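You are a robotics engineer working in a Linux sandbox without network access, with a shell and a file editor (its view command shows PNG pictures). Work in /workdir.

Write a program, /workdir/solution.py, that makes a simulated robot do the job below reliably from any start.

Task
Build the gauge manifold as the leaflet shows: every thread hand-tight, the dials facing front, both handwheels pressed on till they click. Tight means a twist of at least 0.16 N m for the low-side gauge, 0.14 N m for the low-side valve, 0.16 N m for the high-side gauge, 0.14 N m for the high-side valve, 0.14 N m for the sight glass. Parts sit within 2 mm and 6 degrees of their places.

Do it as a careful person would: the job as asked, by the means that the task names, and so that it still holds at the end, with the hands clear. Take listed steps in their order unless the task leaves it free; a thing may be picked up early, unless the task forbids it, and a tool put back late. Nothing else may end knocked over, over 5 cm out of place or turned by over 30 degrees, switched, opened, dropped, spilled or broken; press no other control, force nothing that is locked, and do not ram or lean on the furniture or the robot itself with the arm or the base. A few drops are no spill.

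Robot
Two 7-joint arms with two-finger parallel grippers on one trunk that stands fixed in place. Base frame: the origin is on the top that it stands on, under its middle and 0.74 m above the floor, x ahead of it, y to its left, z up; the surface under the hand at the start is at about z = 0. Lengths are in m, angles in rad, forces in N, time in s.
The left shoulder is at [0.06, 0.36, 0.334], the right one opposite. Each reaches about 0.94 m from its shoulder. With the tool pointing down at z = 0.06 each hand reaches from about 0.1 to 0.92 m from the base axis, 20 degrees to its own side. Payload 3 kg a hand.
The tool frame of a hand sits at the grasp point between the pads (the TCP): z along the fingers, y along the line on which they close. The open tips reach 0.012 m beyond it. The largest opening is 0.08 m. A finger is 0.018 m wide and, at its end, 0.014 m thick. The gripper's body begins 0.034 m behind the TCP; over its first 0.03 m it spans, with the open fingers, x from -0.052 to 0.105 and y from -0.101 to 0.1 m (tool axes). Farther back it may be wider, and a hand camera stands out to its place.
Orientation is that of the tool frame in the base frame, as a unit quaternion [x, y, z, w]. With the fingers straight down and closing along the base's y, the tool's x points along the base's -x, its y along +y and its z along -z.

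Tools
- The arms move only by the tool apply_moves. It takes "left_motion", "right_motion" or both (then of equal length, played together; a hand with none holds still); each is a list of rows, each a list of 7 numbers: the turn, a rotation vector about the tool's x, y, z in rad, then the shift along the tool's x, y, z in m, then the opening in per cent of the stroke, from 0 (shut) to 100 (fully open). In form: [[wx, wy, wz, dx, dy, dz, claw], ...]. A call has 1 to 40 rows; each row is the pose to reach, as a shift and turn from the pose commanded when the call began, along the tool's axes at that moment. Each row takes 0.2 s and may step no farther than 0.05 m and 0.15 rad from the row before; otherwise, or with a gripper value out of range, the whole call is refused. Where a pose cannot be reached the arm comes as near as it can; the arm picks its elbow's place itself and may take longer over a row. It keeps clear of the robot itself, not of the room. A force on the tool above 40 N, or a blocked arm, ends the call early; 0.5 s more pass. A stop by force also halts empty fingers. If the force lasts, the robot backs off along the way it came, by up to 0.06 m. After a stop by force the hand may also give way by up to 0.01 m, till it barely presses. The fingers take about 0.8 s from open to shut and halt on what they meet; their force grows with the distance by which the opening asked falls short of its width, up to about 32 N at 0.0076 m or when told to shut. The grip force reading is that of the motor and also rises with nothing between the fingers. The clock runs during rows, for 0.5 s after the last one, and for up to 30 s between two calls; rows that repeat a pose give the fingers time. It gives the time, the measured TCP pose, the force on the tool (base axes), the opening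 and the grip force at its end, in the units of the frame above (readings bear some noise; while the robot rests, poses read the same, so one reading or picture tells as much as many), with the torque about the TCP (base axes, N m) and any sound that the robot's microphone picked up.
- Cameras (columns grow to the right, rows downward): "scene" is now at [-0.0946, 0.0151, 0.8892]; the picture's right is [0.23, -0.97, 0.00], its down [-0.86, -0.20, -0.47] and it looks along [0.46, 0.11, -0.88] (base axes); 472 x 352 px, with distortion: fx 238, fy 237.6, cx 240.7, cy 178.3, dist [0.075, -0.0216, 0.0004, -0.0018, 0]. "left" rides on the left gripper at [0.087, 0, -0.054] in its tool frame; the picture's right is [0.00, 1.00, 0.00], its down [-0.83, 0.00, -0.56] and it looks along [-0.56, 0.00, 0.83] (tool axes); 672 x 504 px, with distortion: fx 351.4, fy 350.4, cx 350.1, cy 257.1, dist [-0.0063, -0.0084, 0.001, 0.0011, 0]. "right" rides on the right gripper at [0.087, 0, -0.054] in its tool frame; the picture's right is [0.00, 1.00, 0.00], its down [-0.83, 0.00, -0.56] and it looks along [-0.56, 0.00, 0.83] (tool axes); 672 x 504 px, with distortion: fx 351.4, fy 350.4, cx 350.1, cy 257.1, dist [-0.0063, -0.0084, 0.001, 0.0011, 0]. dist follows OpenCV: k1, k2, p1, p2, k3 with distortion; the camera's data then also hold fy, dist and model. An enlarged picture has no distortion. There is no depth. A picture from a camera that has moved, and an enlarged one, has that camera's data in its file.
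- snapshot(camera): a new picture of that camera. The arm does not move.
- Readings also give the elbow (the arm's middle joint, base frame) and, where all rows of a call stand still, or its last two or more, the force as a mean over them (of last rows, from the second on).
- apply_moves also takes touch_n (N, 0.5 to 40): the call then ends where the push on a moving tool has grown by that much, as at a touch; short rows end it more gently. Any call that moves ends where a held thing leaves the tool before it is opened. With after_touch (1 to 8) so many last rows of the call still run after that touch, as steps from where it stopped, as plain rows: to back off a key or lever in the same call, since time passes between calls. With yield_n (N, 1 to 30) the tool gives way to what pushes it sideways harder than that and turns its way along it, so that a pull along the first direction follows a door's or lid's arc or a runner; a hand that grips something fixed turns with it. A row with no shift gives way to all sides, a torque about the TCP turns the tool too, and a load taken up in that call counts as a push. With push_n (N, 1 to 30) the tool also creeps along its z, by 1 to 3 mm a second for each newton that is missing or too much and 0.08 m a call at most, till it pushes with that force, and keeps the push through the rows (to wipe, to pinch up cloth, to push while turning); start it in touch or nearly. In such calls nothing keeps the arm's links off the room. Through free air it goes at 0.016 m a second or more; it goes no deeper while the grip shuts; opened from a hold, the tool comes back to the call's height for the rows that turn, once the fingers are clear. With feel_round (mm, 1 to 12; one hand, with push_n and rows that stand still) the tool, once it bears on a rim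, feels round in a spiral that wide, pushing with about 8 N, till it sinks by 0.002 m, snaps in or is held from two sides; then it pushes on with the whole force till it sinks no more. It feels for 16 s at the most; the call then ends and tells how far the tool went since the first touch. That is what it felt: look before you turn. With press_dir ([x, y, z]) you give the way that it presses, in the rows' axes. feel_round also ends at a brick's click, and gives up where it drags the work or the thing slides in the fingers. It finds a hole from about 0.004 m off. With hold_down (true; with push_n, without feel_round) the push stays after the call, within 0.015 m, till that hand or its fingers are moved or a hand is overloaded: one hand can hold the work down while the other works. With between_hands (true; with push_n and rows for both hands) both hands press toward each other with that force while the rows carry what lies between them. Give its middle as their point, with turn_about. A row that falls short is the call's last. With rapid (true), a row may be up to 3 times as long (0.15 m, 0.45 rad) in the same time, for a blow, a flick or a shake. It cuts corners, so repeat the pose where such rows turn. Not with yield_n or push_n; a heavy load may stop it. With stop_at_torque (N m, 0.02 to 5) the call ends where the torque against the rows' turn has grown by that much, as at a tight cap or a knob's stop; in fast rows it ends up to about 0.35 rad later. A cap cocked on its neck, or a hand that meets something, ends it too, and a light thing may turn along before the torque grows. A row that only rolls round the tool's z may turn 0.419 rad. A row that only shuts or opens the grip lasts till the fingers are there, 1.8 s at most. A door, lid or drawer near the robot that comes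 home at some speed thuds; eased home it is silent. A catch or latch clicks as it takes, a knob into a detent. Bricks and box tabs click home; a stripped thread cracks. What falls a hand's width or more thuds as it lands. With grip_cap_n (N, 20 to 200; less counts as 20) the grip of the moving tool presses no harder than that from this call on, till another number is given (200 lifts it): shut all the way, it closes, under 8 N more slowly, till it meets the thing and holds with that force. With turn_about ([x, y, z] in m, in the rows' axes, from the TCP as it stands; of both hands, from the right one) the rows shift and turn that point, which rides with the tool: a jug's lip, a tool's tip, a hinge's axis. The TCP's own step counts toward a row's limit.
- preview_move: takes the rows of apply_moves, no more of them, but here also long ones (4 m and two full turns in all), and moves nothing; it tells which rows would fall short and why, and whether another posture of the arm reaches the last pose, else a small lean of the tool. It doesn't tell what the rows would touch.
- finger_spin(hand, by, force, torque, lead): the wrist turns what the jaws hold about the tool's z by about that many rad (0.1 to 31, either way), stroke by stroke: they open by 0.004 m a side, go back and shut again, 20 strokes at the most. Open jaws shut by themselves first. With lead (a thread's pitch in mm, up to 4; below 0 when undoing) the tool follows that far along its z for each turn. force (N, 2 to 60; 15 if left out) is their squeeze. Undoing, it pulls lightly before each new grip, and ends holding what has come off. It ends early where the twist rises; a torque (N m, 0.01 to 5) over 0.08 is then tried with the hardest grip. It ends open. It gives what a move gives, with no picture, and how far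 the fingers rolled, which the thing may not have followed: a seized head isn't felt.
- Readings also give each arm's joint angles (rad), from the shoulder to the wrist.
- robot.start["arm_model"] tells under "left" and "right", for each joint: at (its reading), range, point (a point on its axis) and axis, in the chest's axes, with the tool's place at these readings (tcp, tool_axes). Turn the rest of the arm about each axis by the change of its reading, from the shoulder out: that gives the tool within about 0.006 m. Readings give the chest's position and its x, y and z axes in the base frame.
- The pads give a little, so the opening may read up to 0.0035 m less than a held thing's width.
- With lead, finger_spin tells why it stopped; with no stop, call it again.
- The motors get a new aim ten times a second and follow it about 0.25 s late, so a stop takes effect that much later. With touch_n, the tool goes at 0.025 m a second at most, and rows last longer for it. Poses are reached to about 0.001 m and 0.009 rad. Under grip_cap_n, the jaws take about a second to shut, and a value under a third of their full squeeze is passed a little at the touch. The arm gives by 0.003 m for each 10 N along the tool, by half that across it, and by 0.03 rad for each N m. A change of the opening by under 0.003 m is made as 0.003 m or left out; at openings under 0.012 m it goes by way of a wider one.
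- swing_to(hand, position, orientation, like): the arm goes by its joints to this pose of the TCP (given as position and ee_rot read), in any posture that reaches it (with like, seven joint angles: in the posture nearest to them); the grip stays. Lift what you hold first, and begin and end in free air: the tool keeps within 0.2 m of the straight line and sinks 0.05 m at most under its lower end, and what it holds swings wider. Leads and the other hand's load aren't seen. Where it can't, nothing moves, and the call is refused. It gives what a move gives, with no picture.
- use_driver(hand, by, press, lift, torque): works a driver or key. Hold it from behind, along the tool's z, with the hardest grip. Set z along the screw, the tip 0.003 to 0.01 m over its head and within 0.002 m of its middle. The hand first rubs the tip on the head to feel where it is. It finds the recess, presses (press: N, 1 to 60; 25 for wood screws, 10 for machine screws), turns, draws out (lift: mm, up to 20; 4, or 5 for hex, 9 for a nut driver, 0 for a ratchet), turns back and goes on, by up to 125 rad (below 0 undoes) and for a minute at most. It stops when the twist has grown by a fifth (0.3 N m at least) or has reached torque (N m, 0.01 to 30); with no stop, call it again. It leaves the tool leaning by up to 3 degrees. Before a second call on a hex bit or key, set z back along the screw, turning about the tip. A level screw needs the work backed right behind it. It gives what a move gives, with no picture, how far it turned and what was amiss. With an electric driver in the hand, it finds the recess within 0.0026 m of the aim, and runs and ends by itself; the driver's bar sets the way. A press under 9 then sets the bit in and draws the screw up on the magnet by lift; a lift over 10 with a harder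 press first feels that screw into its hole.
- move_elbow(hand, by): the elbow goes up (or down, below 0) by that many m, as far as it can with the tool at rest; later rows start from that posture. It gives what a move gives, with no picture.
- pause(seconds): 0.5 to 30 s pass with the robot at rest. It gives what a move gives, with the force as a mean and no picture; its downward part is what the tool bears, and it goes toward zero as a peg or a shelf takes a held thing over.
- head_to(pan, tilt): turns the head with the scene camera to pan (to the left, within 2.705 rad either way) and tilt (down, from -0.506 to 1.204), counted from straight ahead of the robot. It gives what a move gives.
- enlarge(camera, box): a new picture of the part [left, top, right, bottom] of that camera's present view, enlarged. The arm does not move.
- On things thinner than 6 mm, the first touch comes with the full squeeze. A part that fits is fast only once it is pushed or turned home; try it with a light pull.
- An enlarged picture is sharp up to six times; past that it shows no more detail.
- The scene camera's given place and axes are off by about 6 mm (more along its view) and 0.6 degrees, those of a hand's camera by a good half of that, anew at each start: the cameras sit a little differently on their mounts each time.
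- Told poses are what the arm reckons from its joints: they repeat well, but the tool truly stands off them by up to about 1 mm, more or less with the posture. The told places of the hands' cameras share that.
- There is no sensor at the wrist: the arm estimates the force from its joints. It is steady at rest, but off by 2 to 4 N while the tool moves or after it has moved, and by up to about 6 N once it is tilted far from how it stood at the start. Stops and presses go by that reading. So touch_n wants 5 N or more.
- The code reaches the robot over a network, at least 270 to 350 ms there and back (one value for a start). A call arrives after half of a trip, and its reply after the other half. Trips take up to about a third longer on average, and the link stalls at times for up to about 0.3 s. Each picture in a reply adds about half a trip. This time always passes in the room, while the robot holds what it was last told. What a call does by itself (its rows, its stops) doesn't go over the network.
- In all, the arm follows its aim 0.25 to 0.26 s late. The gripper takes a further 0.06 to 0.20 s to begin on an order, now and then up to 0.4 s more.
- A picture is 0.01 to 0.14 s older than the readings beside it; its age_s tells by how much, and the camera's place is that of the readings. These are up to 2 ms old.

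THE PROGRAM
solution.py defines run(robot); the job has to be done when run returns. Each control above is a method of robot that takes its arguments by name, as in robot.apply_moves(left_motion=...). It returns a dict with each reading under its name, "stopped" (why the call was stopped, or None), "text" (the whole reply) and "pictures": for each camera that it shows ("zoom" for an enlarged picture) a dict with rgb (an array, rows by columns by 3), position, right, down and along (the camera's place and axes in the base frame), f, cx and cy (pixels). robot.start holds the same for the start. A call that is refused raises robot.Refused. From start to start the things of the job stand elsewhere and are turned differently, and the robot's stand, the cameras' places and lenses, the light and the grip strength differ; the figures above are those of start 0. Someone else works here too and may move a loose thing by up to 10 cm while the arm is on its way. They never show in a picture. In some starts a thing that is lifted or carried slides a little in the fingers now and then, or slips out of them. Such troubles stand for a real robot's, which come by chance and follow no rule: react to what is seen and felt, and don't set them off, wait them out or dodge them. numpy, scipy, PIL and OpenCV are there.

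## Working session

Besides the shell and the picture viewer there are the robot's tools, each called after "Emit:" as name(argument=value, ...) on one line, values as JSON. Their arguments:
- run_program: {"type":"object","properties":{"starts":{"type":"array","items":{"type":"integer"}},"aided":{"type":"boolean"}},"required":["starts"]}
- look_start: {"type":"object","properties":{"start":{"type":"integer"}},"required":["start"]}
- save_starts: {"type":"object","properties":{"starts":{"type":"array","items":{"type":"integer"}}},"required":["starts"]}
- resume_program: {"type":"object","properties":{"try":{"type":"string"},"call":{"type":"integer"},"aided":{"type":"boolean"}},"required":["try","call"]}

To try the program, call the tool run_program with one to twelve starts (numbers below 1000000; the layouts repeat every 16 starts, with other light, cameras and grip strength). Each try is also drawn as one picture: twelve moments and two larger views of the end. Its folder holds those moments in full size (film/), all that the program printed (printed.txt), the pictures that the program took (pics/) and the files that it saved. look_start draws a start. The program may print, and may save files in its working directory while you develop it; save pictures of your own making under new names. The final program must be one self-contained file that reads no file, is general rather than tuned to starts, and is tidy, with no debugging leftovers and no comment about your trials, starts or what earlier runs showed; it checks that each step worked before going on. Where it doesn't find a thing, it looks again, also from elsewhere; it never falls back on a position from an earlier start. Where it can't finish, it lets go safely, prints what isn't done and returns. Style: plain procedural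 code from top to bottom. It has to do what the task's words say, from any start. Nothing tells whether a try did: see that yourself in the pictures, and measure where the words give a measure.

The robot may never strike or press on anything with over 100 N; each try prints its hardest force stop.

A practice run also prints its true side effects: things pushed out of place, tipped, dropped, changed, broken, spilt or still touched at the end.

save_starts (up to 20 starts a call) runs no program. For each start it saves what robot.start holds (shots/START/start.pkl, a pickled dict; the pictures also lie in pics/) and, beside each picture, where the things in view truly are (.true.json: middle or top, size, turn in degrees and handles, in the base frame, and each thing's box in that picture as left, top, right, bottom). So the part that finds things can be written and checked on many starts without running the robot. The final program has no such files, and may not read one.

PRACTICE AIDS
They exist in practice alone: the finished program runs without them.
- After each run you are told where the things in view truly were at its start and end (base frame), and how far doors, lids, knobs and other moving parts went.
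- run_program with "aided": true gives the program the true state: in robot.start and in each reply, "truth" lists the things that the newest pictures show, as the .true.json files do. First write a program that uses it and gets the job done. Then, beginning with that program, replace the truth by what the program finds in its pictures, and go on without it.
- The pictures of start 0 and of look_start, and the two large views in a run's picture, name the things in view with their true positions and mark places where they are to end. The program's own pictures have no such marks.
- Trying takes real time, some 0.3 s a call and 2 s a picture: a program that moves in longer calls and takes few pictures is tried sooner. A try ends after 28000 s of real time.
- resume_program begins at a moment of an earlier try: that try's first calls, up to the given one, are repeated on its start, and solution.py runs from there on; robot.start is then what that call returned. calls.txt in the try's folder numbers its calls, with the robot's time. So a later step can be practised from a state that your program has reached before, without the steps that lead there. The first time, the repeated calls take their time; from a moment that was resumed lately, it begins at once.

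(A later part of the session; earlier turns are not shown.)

```bash
cd /workdir && cat sol/f_task.py; cat dev/hooks.py dev/build.sh dev/pr.sh dev/ed.py dev/off.py
```

```text
# ---------------------------------------------------------------- handling the parts

def holds(hand, across):
    return across - 0.007 < width(hand) < across + 0.004


def grasp(hand, across):
    set_opening(hand, 0)
    if not holds(hand, across):
        raise Setback("the fingers did not close on it as they should")


def pick_up(name, job):
    hand, grip = job["hand"], job["grip"]
    park(other(hand))
    set_opening(hand, grip["opening"])
    travel(hand, job["pick"])
    before = S["at"][name]
    picture = photograph(hand, around(heart_of(name, before), kind_of(name)["size"] / 2 + 0.012))
    pose, scores = refine(name, before, [picture] + S["views"][name], [0.002] * 3 + [0.05] * 3)
    if scores[0] < 0.72:
        raise Setback("it is no longer where it was")
    goal = levelled(name, before) @ grip["pose"]
    goal[:3, 3] = (pose @ inv(before) @ goal)[:3, 3]
    if not move(hand, goal, touch_n=8):
        raise Setback("the hand met something on its way to it")
    grasp(hand, grip["across"])
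    if not move(hand, along(Z, 0.02) @ goal, touch_n=15):
        raise Setback("it could not be lifted")
    S["held"] = dict(name=name, hand=hand, pose=inv(grip["pose"]), grip=grip)
    del S["at"][name], S["views"][name]
    move(hand, LIFT @ goal)
    check_hold()


def check_hold():
    held = S["held"]
    if not holds(held["hand"], held["grip"]["across"]):
        raise Setback("it slipped out of the fingers")


def measure_hold():
    """Finds how the part sits in the fingers now."""
    held = S["held"]
    check_hold()
    hand = tool(held["hand"])
    pose, score, _ = glance(held["hand"], held["name"], hand @ held["pose"], [0.0015, 0.0003, 0.002, 0.01, 0.08, 0.01], hand[:3, :3])
    if score > 0.7:
        held["pose"] = inv(hand) @ pose
        held["grip"] = dict(held["grip"], pose=inv(held["pose"]))
    return score > 0.7


def tool_for(goal):
    """The tool pose that brings the held part to the goal; a round part may have any turn about its axis."""
    held = S["held"]
    if PARTS[held["name"]][0] != "gauge":
        goal = goal @ about(Z, yaw_of(inv(goal) @ tool(held["hand"]) @ held["pose"]))
    return goal @ inv(held["pose"])


def lower_into(goal, depth):
    """Lowers the held part into its hole, feeling round for it if it bears on the rim; tells whether it went in."""
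    held = S["held"]
    hand, sink, end = held["hand"], kind_of(held["name"])["sink"], tool_for(goal)

    def is_in():
        return (tool(hand) @ held["pose"])[2, 3] < goal[2, 3] + depth - 0.45 * sink

    move(hand, along(Z, depth + 0.004) @ end, touch_n=8)
    move(hand, along(Z, depth - sink - 0.001) @ end, touch_n=6)
    check_hold()
    if not is_in():
        play(hand, np.zeros((10, 6)), push_n=8, feel_round=4, press_dir=-tool(hand)[2, :3])
    measure_hold()
    return is_in()


def put_down(job):
    """Takes the held part to its place, lets go and backs away; returns the part's pose."""
    held, hand, goal = S["held"], job["hand"], job["goal"]
    travel(hand, job["put"])
    if not job["depth"]:
        measure_hold()
        move(hand, along(Z, -0.002) @ tool_for(goal), touch_n=6)
    else:
        for _ in range(3):
            if not measure_hold():
                raise Setback("it sits badly in the fingers")
            if clearance(along(Z, 0.002) @ tool_for(goal), hand_balls(held["grip"]["opening"]), obstacles()) < 0:
                raise Setback("it has shifted too far in the fingers")
            if lower_into(goal, job["depth"]):
                break
            move(hand, ABOVE @ tool(hand))
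        else:
            raise Setback("it would not go in")
    pose = tool(hand) @ held["pose"]
    if job["depth"]:
        pose = goal @ frame((job["depth"] - kind_of(held["name"])["sink"]) * Z, np.radians(yaw_of(inv(goal) @ pose)) * Z)
    set_opening(hand, held["grip"]["opening"])
    S["held"], S["at"][held["name"]], S["turned"][held["name"]] = None, pose, 0
    move(hand, tool(hand) @ HOVER)
    return pose


def in_the_way(name, points, possible):
    """The loose part near the points without which, and the still nearer ones, a step becomes possible; None if there is none."""
    known = dict(S["at"])
    distances = {part: norm(heart_of(part, pose) - points, axis=1).min() for part, pose in known.items() if part != name and part not in S["done"]}
    culprit = None
    for part in sorted(distances, key=distances.get):
        del S["at"][part]
        if distances[part] < 0.2 and possible():
            culprit = part
            break
    S["at"] = known
    return culprit


def handy_move(name, places, legs=3):
    """The first move of a way over spare places to one of the places, with the cost of the whole way; or None."""
    spots = spare_places(name)
    if places is None:
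        return plan(name, S["at"][name], spots)
    for _ in range(legs - 1):
        places = dict(spots, cost=spots["cost"] + onward_costs(name, spots["pose"], places))
        job = plan(name, S["at"][name], places)
        if job:
            return job
    return None


def make_way(name, places=None, chain=()):
    """Moves a part to a handier spot, or else a neighbour that is in the way; tells whether it was the part itself."""
    locate(name)
    job = handy_move(name, places)
    if job:
        pick_up(name, job)
        put_down(job)
        return True
    points = np.vstack([heart_of(name, S["at"][name])] + ([places["pose"][:, :3, 3]] if places else []))
    neighbour = in_the_way(name, points, lambda: places and plan(name, S["at"][name], places) or handy_move(name, places))
    if neighbour is None or neighbour in chain:
        raise Setback(f"no grip was found for the {name}")
    make_way(neighbour, None, chain + (name,))
    return False


def free_early(name):
    """Moves a part to a free patch now if it would be hard to get at once the parts before it are in place."""
    for _ in range(4):
        known, earlier = S["at"], list(PARTS)[:list(PARTS).index(name)]
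        S["at"] = {part: home_of(part) for part in earlier}
        later = plan(name, known[name], spare_places(name))
        S["at"] = {}
        now = plan(name, known[name], spare_places(name))
        S["at"] = known
        if now is None or later and later["cost"] < now["cost"] + 2 or make_way(name):
            return


def bring(name, mouths, yaws=range(0, 360, 15), lean=72):
    """Stands the part in one of these holes, by way of a spare place if it is hard to take there straight."""
    for attempt in range(8):
        locate(name)
        if any(stands_in(name, mouth) for mouth in mouths):
            return
        places = places_in(name, mouths, yaws, lean)
        job = plan(name, S["at"][name], places)
        if job and job["cost"] > 5.5 + 2 * attempt + 3 * S["doubt"]:
            job = min(job, handy_move(name, places, 2) or job, key=lambda job: job["cost"])
        if job is None:
            make_way(name, places)
        else:
            pick_up(name, job)
            confirm(job["hand"], name, put_down(job))
    raise Setback("it did not stay in its hole")


def come_over(name, height, opening, sweeps):
    """Brings a hand straight over the part's place; returns the hand, the tool's pose at that height and its sweep."""
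    offer = plan_over(name, height, opening, sweeps)
    if offer is None:
        neighbour = in_the_way(name, mouth_of(name)[None, :3, 3], lambda: plan_over(name, height, opening, sweeps))
        if neighbour:
            make_way(neighbour)
        raise Setback("no hand could get over its place")
    hand, posture, goal, sweep = offer
    park(other(hand))
    set_opening(hand, opening)
    travel(hand, posture)
    return hand, goal, sweep


def straddle(name):
    """Lowers an open hand round the head of a part in its hole; returns the hand, its sweep and the roll that suits the head."""
    height, opening, _, sweeps, _ = kind_of(name)["head"]
    hand, goal, sweep = come_over(name, height, opening, sweeps)
    if not move(hand, goal, touch_n=8):
        raise Setback("the hand met something on its way down")
    move(hand, goal)
    return hand, sweep, 0 if PARTS[name][0] == "glass" else np.radians(yaw_of(inv(goal) @ S["at"][name] @ about(Y, 180)) + 90)


def screw_in(name):
    """Turns a part that stands in its hole clockwise, stroke by stroke, till it is tight."""
    _, opening, across, _, period = kind_of(name)["head"]
    is_gauge, full = PARTS[name][0] == "gauge", 2 * PI * kind_of(name)["turns"]
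    short, last, torque = (0.15, 0.3, 0.3) if is_gauge else (1.5, PI / 3, 0.22)
    hand, sweep, flats = straddle(name)
    at, tight = 0, False
    for _ in range(45):
        at += roll(hand, (flats + 0.15) % period - 0.15 - at)
        grasp(hand, across)
        left, start = full - S["turned"][name], at
        if left > 1.25 * short:
            at += roll(hand, min(sweep - at, left - short), stop_at_torque=0.5)
        if left - (at - start) < 1.25 * short and at + last < sweep + 0.16 or "torque" in str(S["reply"]["stopped"]):
            before = tool(hand)
            tight = "torque asked" in str(call("finger_spin", hand=hand, by=last, force=25, torque=torque, lead=1)["stopped"])
            at += np.radians(yaw_of(inv(before) @ tool(hand)))
        S["turned"][name] += at - start
        flats = at
        set_opening(hand, opening)
        if tight:
            break
    yaw = (yaw_of(inv(home_of(name)) @ tool(hand) @ about(Y, 180)) + 180) % 180 - 90
    move(hand, tool(hand) @ HOVER)
    confirm(hand, name, home_of(name) @ about(Z, yaw))
    if not tight:
        raise Setback("it did not get tight")


def unscrew(name):
    """Turns a gauge back till it is well off its thread."""
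    hand, _, at = straddle(name)
    _, opening, across, _, period = kind_of(name)["head"]
    at = roll(hand, at % period)
    for _ in range(8):
        grasp(hand, across)
        at += roll(hand, -at)
        set_opening(hand, opening)
        at += roll(hand, period - at)
    move(hand, tool(hand) @ HOVER)
    S["turned"][name] = 0


def press_on(name):
    """Presses a handwheel that sits on its stem home with the fingertips."""
    top = kind_of(name)["seat"] + 0.016 + 0.012
    hand, goal, _ = come_over(name, top + 0.002, 0, (0,))
    move(hand, along(Z, -0.004) @ goal, touch_n=6)
    if not S["clicked"]:
        play(hand, np.zeros((15, 6)), push_n=30)
    move(hand, goal @ HOVER)
    confirm(hand, name, home_of(name))
    if not S["clicked"]:
        raise Setback("it did not click")


def rack(name):
    """Stands a gauge in one of the racks, out of the way and ready to be taken from above."""
    bring(name, racks(name))


def askew(name):
    """By how many degrees a gauge's dial misses the front."""
    return abs(yaw_of(inv(S["bench"]) @ S["at"][name])) if PARTS[name][0] == "gauge" else 0


def install(name):
    """Puts one part in its place, fastens it and checks how it sits."""
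    kind, mouth = PARTS[name][0], mouth_of(name)
    locate(name)
    if not stands_in(name, mouth) or askew(name) > 4 and not S["turned"].get(name):
        if kind == "gauge":
            rack(name)
        S["clicked"] = False
        bring(name, [mouth], *{"gauge": ([0], 12), "wheel": (range(0, 360, 15), 50)}.get(kind, ()))
        if askew(name) > 4:
            raise Setback("its dial turned away from the front")
    S["turned"].setdefault(name, 0)
    press_on(name) if kind == "wheel" else screw_in(name)
    if askew(name) > 5:
        unscrew(name)
        raise Setback("its dial did not end facing front")
    if not stands_in(name, mouth) or abs(S["at"][name][2, 3] - kind_of(name)["seat"]) > 0.0025:
        raise Setback("it does not sit as it should")
    S["done"].add(name)


def let_go():
    """Lowers the held part straight down onto whatever is under it, and lets go."""
    held = S["held"]
    hand = held["hand"]
    move(hand, along(Z, -tool(hand)[2, 3]) @ tool(hand), touch_n=6)
    set_opening(hand, width(hand) + 0.016)
    S["held"] = None
    move(hand, LIFT @ tool(hand), touch_n=15)


def recover():
    """After a setback: sets down what a hand carries, or else lets go and backs away from whatever is near."""
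    held = S["held"]
    if held and width(held["hand"]) > 0.009:
        held["grip"] = dict(held["grip"], across=width(held["hand"]), opening=min(width(held["hand"]) + 0.016, 0.08))
        job = plan(held["name"], None, spare_places(held["name"]))
        let_go() if job is None else put_down(job)
    S["held"] = None
    for hand in set(HANDS) - S["parked"]:
        if not S["opening"][hand]:
            set_opening(hand, width(hand) + 0.015)
        if clearance(tool(hand), hand_balls(width(hand)), obstacles()) < 0.03:
            move(hand, tool(hand) @ HOVER, touch_n=15)


def persist(step, *names, tries=8):
    """Tries a step till it works out; tells whether it did."""
    for attempt in range(tries):
        S["doubt"] = 0.4 * attempt
        try:
            if attempt:
                recover()
            step(*names)
            return True
        except Setback as setback:
            print(*names, "-", setback)
            for name in names:
                S["views"].pop(name, None)
    return False


def run(robot):
    start = robot.start
    S.clear()
    S.update(robot=robot, reply=start, lens=start["pictures"], at={}, views={}, turned={}, done=set(), parked=set(),
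             held=None, clicked=False, doubt=0, dice=np.random.default_rng(0), opening=dict.fromkeys(HANDS, 0.08))
    S["arm"] = {hand: read_arm(hand) for hand in HANDS}
    S["mount"] = {hand: inv(tool(hand)) @ camera_in(S["lens"][hand]) for hand in HANDS}
    S["fix"] = dict.fromkeys(S["lens"], np.eye(4))
    S["grips"] = {kind: make_grips(kind) for kind in KINDS}

    if persist(set_up, tries=3):
        for name in PARTS:
            if name in S["at"]:
                persist(free_early, name, tries=3)
        for name in PARTS:
            if not persist(install, name):
                break
    if not persist(recover, tries=3) and S["held"]:
        persist(let_go, tries=1)
    for hand in HANDS:
        persist(park, hand, tries=2)
    missing = [name for name in PARTS if name not in S["done"]]
    print("Not done: " + ", ".join(missing) if missing else "The gauge manifold is built.")


# ======== development hooks ========
import pickle as _pk, time as _tm, sys as _sys
np.set_printoptions(precision=4, suppress=True, linewidth=170)
_D = dict(n=0, pics=0, truth={}, cpu=0)
_print = print
def _log(*a):
    with open('log.txt', 'a') as f: _print(f"[{S['reply']['time_s']:.0f}s #{_D['n']}]", *a, file=f)
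def print(*a):
    _log('!!', *a)
    if len(a) == 1: _print(*a)
_call = call
def call(control, **k):
    _D['n'] += 1
    q0 = joints(k['hand']) if control == 'swing_to' else None
    try: r = _call(control, **k)
    except Setback as e:
        _D['n'] -= 1; _log('  REFUSED', e, 'from', joints(k['hand']) if 'hand' in k else '', tool(k['hand'])[:3,3] if 'hand' in k else '', 'to', k.get('like'), k.get('position')); raise
    for t in r.get('truth') or []: _D['truth'][t['name']] = t
    if q0 is not None and (r.get('stopped') or np.abs(joints(k['hand']) - k['like']).max() > 0.12):
        _log('  SWING off', k['hand'], q0.round(2), 'like', np.round(k['like'], 2), 'got', joints(k['hand']).round(2))
    heard = [l for l in r['text'].splitlines() if 'heard' in l]
    if r.get('stopped') or heard or 'feel_round' in k:
        h = k.get('hand') or ('left' if 'left_motion' in k else 'right')
        _log('  stop', control, {a: b for a, b in k.items() if a in ('touch_n', 'push_n', 'feel_round', 'stop_at_torque')}, str(r['stopped']).split(':')[-1][:60], heard, 'z', r[h+'_position'][2], 'w', r[h+'_gripper_width'], 'F', r[h+'_wrist_force'])
    return r
_photo = photograph
def photograph(*a, **k):
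    p = _photo(*a, **k); _D['pics'] += 1; p['id'] = _D['pics']; p['truth'] = dict(_D['truth'])
    st = {k: S.get(k) for k in ('bench', 'leaflet', 'at', 'fix', 'held', 'done', 'mount')}
    _pk.dump(dict({k: v for k, v in p.items() if k != 'hues'}, state=st, q={h: joints(h) for h in HANDS}, tools={h: tool(h) for h in HANDS}), open(f"p{_D['pics']:03d}.pkl", 'wb'))
    return p
def _err(name, pose):
    t = _D['truth'].get(name); s = f"at {heart_of(name, pose)} tilt {tilt_of(pose):.0f}"
    return s + (f" ERR {((heart_of(name, pose) - t['centre'])*1000).round(1)} ttilt {t['tilt']} tyaw {t['yaw']}" if t else '') + f" yaw {yaw_of(pose):.0f}"
def _wrap(fn, say):
    def w(*a, **k):
        t = _tm.process_time(); r = fn(*a, **k); m = say(r, *a)
        if m is not None: _log(fn.__name__, m, f'cpu {_tm.process_time()-t:.1f}')
        return r
    globals()[fn.__name__] = w
_wrap(align_cameras, lambda r, p: f"misfit {r:.2f} bench {S['bench'][:3,3]} yaw {yaw_of(S['bench']):.2f} " + ' '.join(f"{c} {(np.r_[f[:3,3], turn_of(f)]*1000).round(1)}" for c, f in S['fix'].items()))
_wrap(find_leaflet, lambda r, p: 'None' if r is None else f"{r[:3,3]} {yaw_of(r):.1f}")
_wrap(take_stock, lambda r, p: f"p{p['id']}" + ''.join(f"\n      {n} {_err(n, q)}" for n, q in S['at'].items() if n not in S['views']))
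_wrap(look_closely, lambda r, n, near: f"{n} {r} p{_D['pics']} scores {np.round(_D['sc'],2)} " + _err(n, _D['po']))
_wrap(glance, lambda r, h, n, *a: f"{n} p{_D['pics']} {r[1]:.2f} " + _err(n, r[0]) + f" moved {((heart_of(n, r[0])-heart_of(n, a[0]))*1000).round(1)}")
_wrap(plan, lambda r, n, s, p: f"{n} None" if r is None else f"{n} {r['hand']} cost {r['cost']:.1f} lean {180-tilt_of((levelled(n,s) if s is not None else r['goal']) @ r['grip']['pose']):.0f}/{180-tilt_of(r['goal'] @ r['grip']['pose']):.0f} across {r['grip']['across']} open {r['grip']['opening']:.3f} gc {r['grip']['cost']:.1f} goal {r['goal'][:3,3]}")
_wrap(plan_over, lambda r, n, *a: f"{n} {r[0]} sweep {np.degrees(r[3]):.0f}")
_wrap(pick_up, lambda r, n, j: f"{n} p{_D['pics']} scores {np.round(_D['sc'],2)} w {width(j['hand'])}")
_wrap(lower_into, lambda r, g, d: f"{r} depth {g[2,3]+d-(tool(S['held']['hand']) @ S['held']['pose'])[2,3]:.4f} off {(((tool(S['held']['hand']) @ S['held']['pose'])[:2,3]-g[:2,3])*1000).round(1)}")
_wrap(screw_in, lambda r, n: f"{n} turned {S['turned'][n]/2/PI:.2f}")
_wrap(install, lambda r, n: f"{n} DONE")
_refine = refine
def refine(*a, **k):
    r = _refine(*a, **k); _D['po'], _D['sc'] = r; return r
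#!/bin/bash
cd /workdir; cat sol/[a-f]_*.py > solution.py
if [ "$1" != final ]; then cat dev/hooks.py >> solution.py; for f in "$@"; do cat dev/$f >> solution.py; done; fi
python -c "import ast;ast.parse(open('solution.py').read())"; wc -l solution.py
#!/bin/bash
# pr.sh RUN : shortened log
d=$(ls -d /workdir/runs/${1}* | tail -1); f=$d/log.txt; [ -f $f ] || f=$d/printed.txt
sed 's/the force on the tool changed by as much as was asked; the/touch/; s/the torque grew by the amount asked; the commanded pose is/torque/; s/it sank and bears again, or is held from two sides; the com/sank/; s/the twist at the wrist rose to the torque asked for/tight/; s/apply_moves //; s/ cpu [0-9.]*//; s/-side//g; s/ \[\] / /; s/  */ /g; s/handwheel/wheel/' $f | cut -c1-${2:-170}
def sub(f,old,new):
    s=open(f).read(); assert s.count(old)==1,(f,old,s.count(old)); open(f,'w').write(s.replace(old,new))
def between(f,a,b,new):
    s=open(f).read(); i=s.index(a); j=s.index(b,i); open(f,'w').write(s[:i]+new+s[j:])
A,B,C,D,E,F=['/workdir/sol/'+n+'.py' for n in 'a_model b_arm c_vision d_look e_plan f_task'.split()]
"""offline access to the solution's functions with a saved picture's state"""
import glob, pickle, sys, time
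exec(''.join(open(f).read() for f in sorted(glob.glob('/workdir/sol/[a-f]_*.py'))))
sys.path.insert(0,'/workdir/dev')
from mont import mont
np.set_printoptions(precision=4, suppress=True, linewidth=170)
def rd(run): return sorted(glob.glob(f'/workdir/runs/{run}*'))[-1]
def P(run,i,state=True):
    p=pickle.load(open(f'{rd(run)}/p{i:03d}.pkl','rb')); p['hues']=hues_in(p['rgb'])
    if state: S.update({k:v for k,v in p['state'].items() if v is not None}); S['held']=p['state']['held']; S['views']={}
    return p
def over(p,name=None,pose=None,k=1):
    im=np.ascontiguousarray(p['rgb'][:,:,::-1]).copy()
    for n,q in ([(name,pose)] if name else S['at'].items()):
        for s in placed(q,kind_of(n)['shape']): cv2.polylines(im,[cv2.convexHull(np.int32(project(camera_of(p),p,apply(s[0],s[2]))*8))],True,(0,255,0),k,cv2.LINE_AA,3)
    return im
def pieceim(pc,name,pose):
    m=draw(pc,name,pose,floor_under(name,pose)); out=[]
    for c in (0,1): out.append(np.dstack([1-pc['trust'][c],m[c],pc['seen'][c]]))
    return cv2.resize((np.hstack(out)*255).astype(np.uint8),None,fx=3,fy=3,interpolation=cv2.INTER_NEAREST)
def arms(k=0):
    st=pickle.load(open(f'/workdir/shots/{k}/start.pkl','rb'));S['reply']=st;S['arm']={h:read_arm(h) for h in HANDS}
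    S.update(doubt=0,dice=np.random.default_rng(0),parked=set(HANDS),grips={k:make_grips(k) for k in KINDS})
```

```bash
cd /workdir && ls runs | tail -8; dev/pr.sh 027_start5 200 | tail -70
```

```text
026_start3
026_start9
027_start0
027_start10
027_start11
027_start3
027_start5
027_start8
[209s #85] install sight glass DONE
[216s #88] SWING off left [ 1.01 0.15 -0.03 2.39 -0.02 0.92 -0.05] like [ 0.92 0.09 -0.02 2.56 0. 0.5 -2.24] got [ 0.78 0.09 0.12 2.56 -0.02 0.5 -2.22]
[216s #89] look_closely low valve True p18 scores [0.96 0.95] at [0.3043 0.0021 0.0134] tilt 74 ERR [0.3 0.1 0.4] ttilt 73 tyaw 161.0 yaw -19
[216s #89] plan low valve None
[216s #89] plan low valve left cost 7.7 lean 6/10 across 0.012 open 0.027 gc 3.4 goal [ 0.1697 -0.0317 0.011 ]
[234s #95] REFUSED it slipped out of the fingers from to None None
low valve - it slipped out of the fingers
[241s #104] take_stock p20
 low gauge at [0.4414 0.0824 0.0131] tilt 90 ERR [-0.6 0.4 0.1] ttilt 90 tyaw 159.0 yaw -111
 high gauge at [ 0.4526 -0.0502 0.0132] tilt 90 ERR [-0.4 -0.2 0.2] ttilt 90 tyaw 142.0 yaw -127
 low wheel at [0.2595 0.1626 0.015 ] tilt 0 ERR [-2.5 -0.4 7. ] ttilt 0 tyaw -41.0 yaw 6
 high wheel at [0.2237 0.0581 0.0152] tilt 0 ERR [-2.3 0.1 7.2] ttilt 0 tyaw 73.0 yaw 3
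 high valve at [ 0.1446 -0.2062 0.011 ] tilt 87 ERR [ 0.6 -0.2 0. ] ttilt 90 tyaw 145.0 yaw 145
 low valve at [0.2715 0.003 0.0109] tilt 90 ERR [ 1.5 1. -0.1] ttilt 90 tyaw 8.0 yaw 8
[252s #106] SWING off right [ 0.4 -0.3 0.05 2.09 0.01 1.5 -0.06] like [ 0.98 0.11 0.07 2.42 -0.01 0.93 0.01] got [ 0.86 0.11 0.19 2.42 -0.03 0.94 0.03]
[257s #109] look_closely low valve True p22 scores [0.96 0.95] at [0.271 0.0022 0.0113] tilt 90 ERR [1. 0.2 0.3] ttilt 90 tyaw 8.0 yaw 10
[257s #109] plan low valve None
[257s #109] plan low valve left cost 5.2 lean 10/10 across 0.024 open 0.039 gc 0.1 goal [ 0.1697 -0.0317 0.011 ]
[285s #119] pick_up low valve p23 scores [0.94 0.95 0.94] w 0.0239
[287s #121] glance low valve p24 0.94 at [ 0.1805 -0.0502 0.0499] tilt 89 ERR [ 0.5 -0.2 -0.1] ttilt 90 tyaw 142.0 yaw -60 moved [ 0.6 -0.2 -1. ]
[291s #122] stop {'touch_n': 6} touch z 0.0189 w 0.0239 F [0.8, 0.8, 2.3]
[304s #128] look_closely low valve True p26 scores [0.94 0.95] at [ 0.1797 -0.0496 0.012 ] tilt 88 ERR [0.7 0.4 1. ] ttilt 90 tyaw -60.0 yaw -57
[304s #128] plan low valve left cost 3.2 lean 48/40 across 0.024 open 0.039 gc 0.1 goal [0.3551 0.1882 0.04 ]
[318s #135] pick_up low valve p27 scores [0.95 0.94 0.95] w 0.0241
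[325s #138] glance low valve p28 0.90 at [0.3547 0.188 0.1005] tilt 0 ERR [0.7 0. 0.5] ttilt 2 tyaw 0.0 yaw -160 moved [-0.7 0. -0.6]
[329s #140] stop {'touch_n': 6} touch z 0.0622 w 0.0241 F [0.6, -0.1, 2.5]
[329s #141] glance low valve p29 0.90 at [0.3554 0.1881 0.0593] tilt 1 ERR [0.4 0.1 0.3] ttilt 0 tyaw 1.0 yaw -160 moved [-0.6 0.1 -0. ]
[329s #141] lower_into True depth 0.0077 off [ 0.7 -0.1]
[333s #144] glance low valve p30 0.92 at [0.3552 0.1883 0.0593] tilt 1 ERR [0.2 0.3 0.3] ttilt 0 tyaw 0.0 yaw -180 moved [0.1 0.1 0.3]
[333s #144] plan_over low valve right sweep 180
[423s #179] stop finger_spin {} tight z 0.0616 w 0.0342 F [-0.4, -1.7, -0.5]
[426s #182] glance low valve p31 0.90 at [0.3555 0.1878 0.0562] tilt 3 ERR [ 0.5 -0.2 0.2] ttilt 0 tyaw 5.0 yaw 63 moved [ 0.4 -0.4 0.2]
[426s #182] screw_in low valve turned 2.99
[426s #182] install low valve DONE
[442s #189] look_closely high valve True p33 scores [0.91 0.96] at [ 0.1442 -0.2059 0.0112] tilt 89 ERR [0.2 0.1 0.2] ttilt 90 tyaw 145.0 yaw 145
[442s #189] plan high valve None
[442s #189] plan high valve left cost 5.9 lean 20/20 across 0.042 open 0.056 gc 2.0 goal [ 0.162 -0.0604 0.011 ]
[460s #195] stop {'touch_n': 15} the held thing left the tool; the commanded pose is now the z 0.0361 w 0.0 F [0.7, -1.7, 1.4]
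high valve - it slipped out of the fingers
[466s #198] SWING off left [ 0.87 0.5 0.51 2.28 0.21 0.21 -1.1 ] like [ 0.35 -0.1 0.28 2.02 0.12 1.15 -0.62] got [ 0.48 -0.1 0.15 2.03 0.1 1.14 -0.6 ]
[468s #205] take_stock p35
 low gauge at [0.4414 0.0824 0.0131] tilt 90 ERR [-0.6 0.4 0.1] ttilt 90 tyaw 159.0 yaw -111
 high gauge at [ 0.4526 -0.0502 0.0132] tilt 90 ERR [-0.4 -0.2 0.2] ttilt 90 tyaw 142.0 yaw -127
 low wheel at [0.2595 0.1625 0.0151] tilt 0 ERR [-2.5 -0.5 7.1] ttilt 0 tyaw -41.0 yaw -7
 high wheel at [0.2237 0.0581 0.0153] tilt 0 ERR [-2.3 0.1 7.3] ttilt 0 tyaw 73.0 yaw 3
 high valve at [ 0.1338 -0.2067 0.0112] tilt 87 ERR [0.8 0.3 0.2] ttilt 90 tyaw 124.0 yaw 124
[481s #210] look_closely high valve True p37 scores [0.9 0.95] at [ 0.134 -0.206 0.0117] tilt 88 ERR [1. 1. 0.7] ttilt 90 tyaw 124.0 yaw 123
[481s #210] plan high valve left cost 4.2 lean 18/70 across 0.024 open 0.039 gc 0.8 goal [ 0.3552 -0.0478 0.04 ]
[498s #217] pick_up high valve p38 scores [0.91 0.89 0.95] w 0.0239
high valve - the left hand is hemmed in
[502s #218] plan high valve left cost 2.4 lean 20/20 across 0.0239 open 0.040 gc 0.8 goal [ 0.1697 -0.0317 0.011 ]
high valve - the left hand is hemmed in
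[504s #219] plan high valve left cost 3.3 lean 20/20 across 0.0239 open 0.040 gc 0.8 goal [ 0.1802 -0.0289 0.011 ]
high valve - the left hand is hemmed in
[506s #220] plan high valve left cost 3.6 lean 20/20 across 0.0239 open 0.040 gc 0.8 goal [ 0.1697 -0.0317 0.011 ]
high valve - the left hand is hemmed in
[507s #221] plan high valve left cost 4.4 lean 20/20 across 0.0239 open 0.040 gc 0.8 goal [ 0.1802 -0.0289 0.011 ]
high valve - the left hand is hemmed in
[508s #222] plan high valve left cost 5.3 lean 20/20 across 0.0239 open 0.040 gc 0.8 goal [ 0.162 -0.1354 0.011 ]
high valve - the left hand is hemmed in
[510s #223] plan high valve left cost 5.9 lean 20/20 across 0.0239 open 0.040 gc 0.8 goal [0.45 0.3492 0.011 ]
high valve - the left hand is hemmed in
[511s #224] plan high valve left cost 1.4 lean 20/20 across 0.0239 open 0.040 gc 0.8 goal [ 0.1592 -0.0499 0.011 ]
- the left hand is hemmed in
[512s #225] plan high valve left cost 1.8 lean 20/20 across 0.0239 open 0.040 gc 0.8 goal [ 0.1592 -0.0499 0.011 ]
- the left hand is hemmed in
[513s #226] plan high valve left cost 2.5 lean 20/20 across 0.0239 open 0.040 gc 0.8 goal [ 0.1592 -0.0499 0.011 ]
- the left hand is hemmed in
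[523s #228] stop {'touch_n': 6} touch z 0.0147 w 0.0239 F [-0.2, 0.1, 2.0]
Not done: high valve, low wheel, high handwheel, low gauge, high gauge
```

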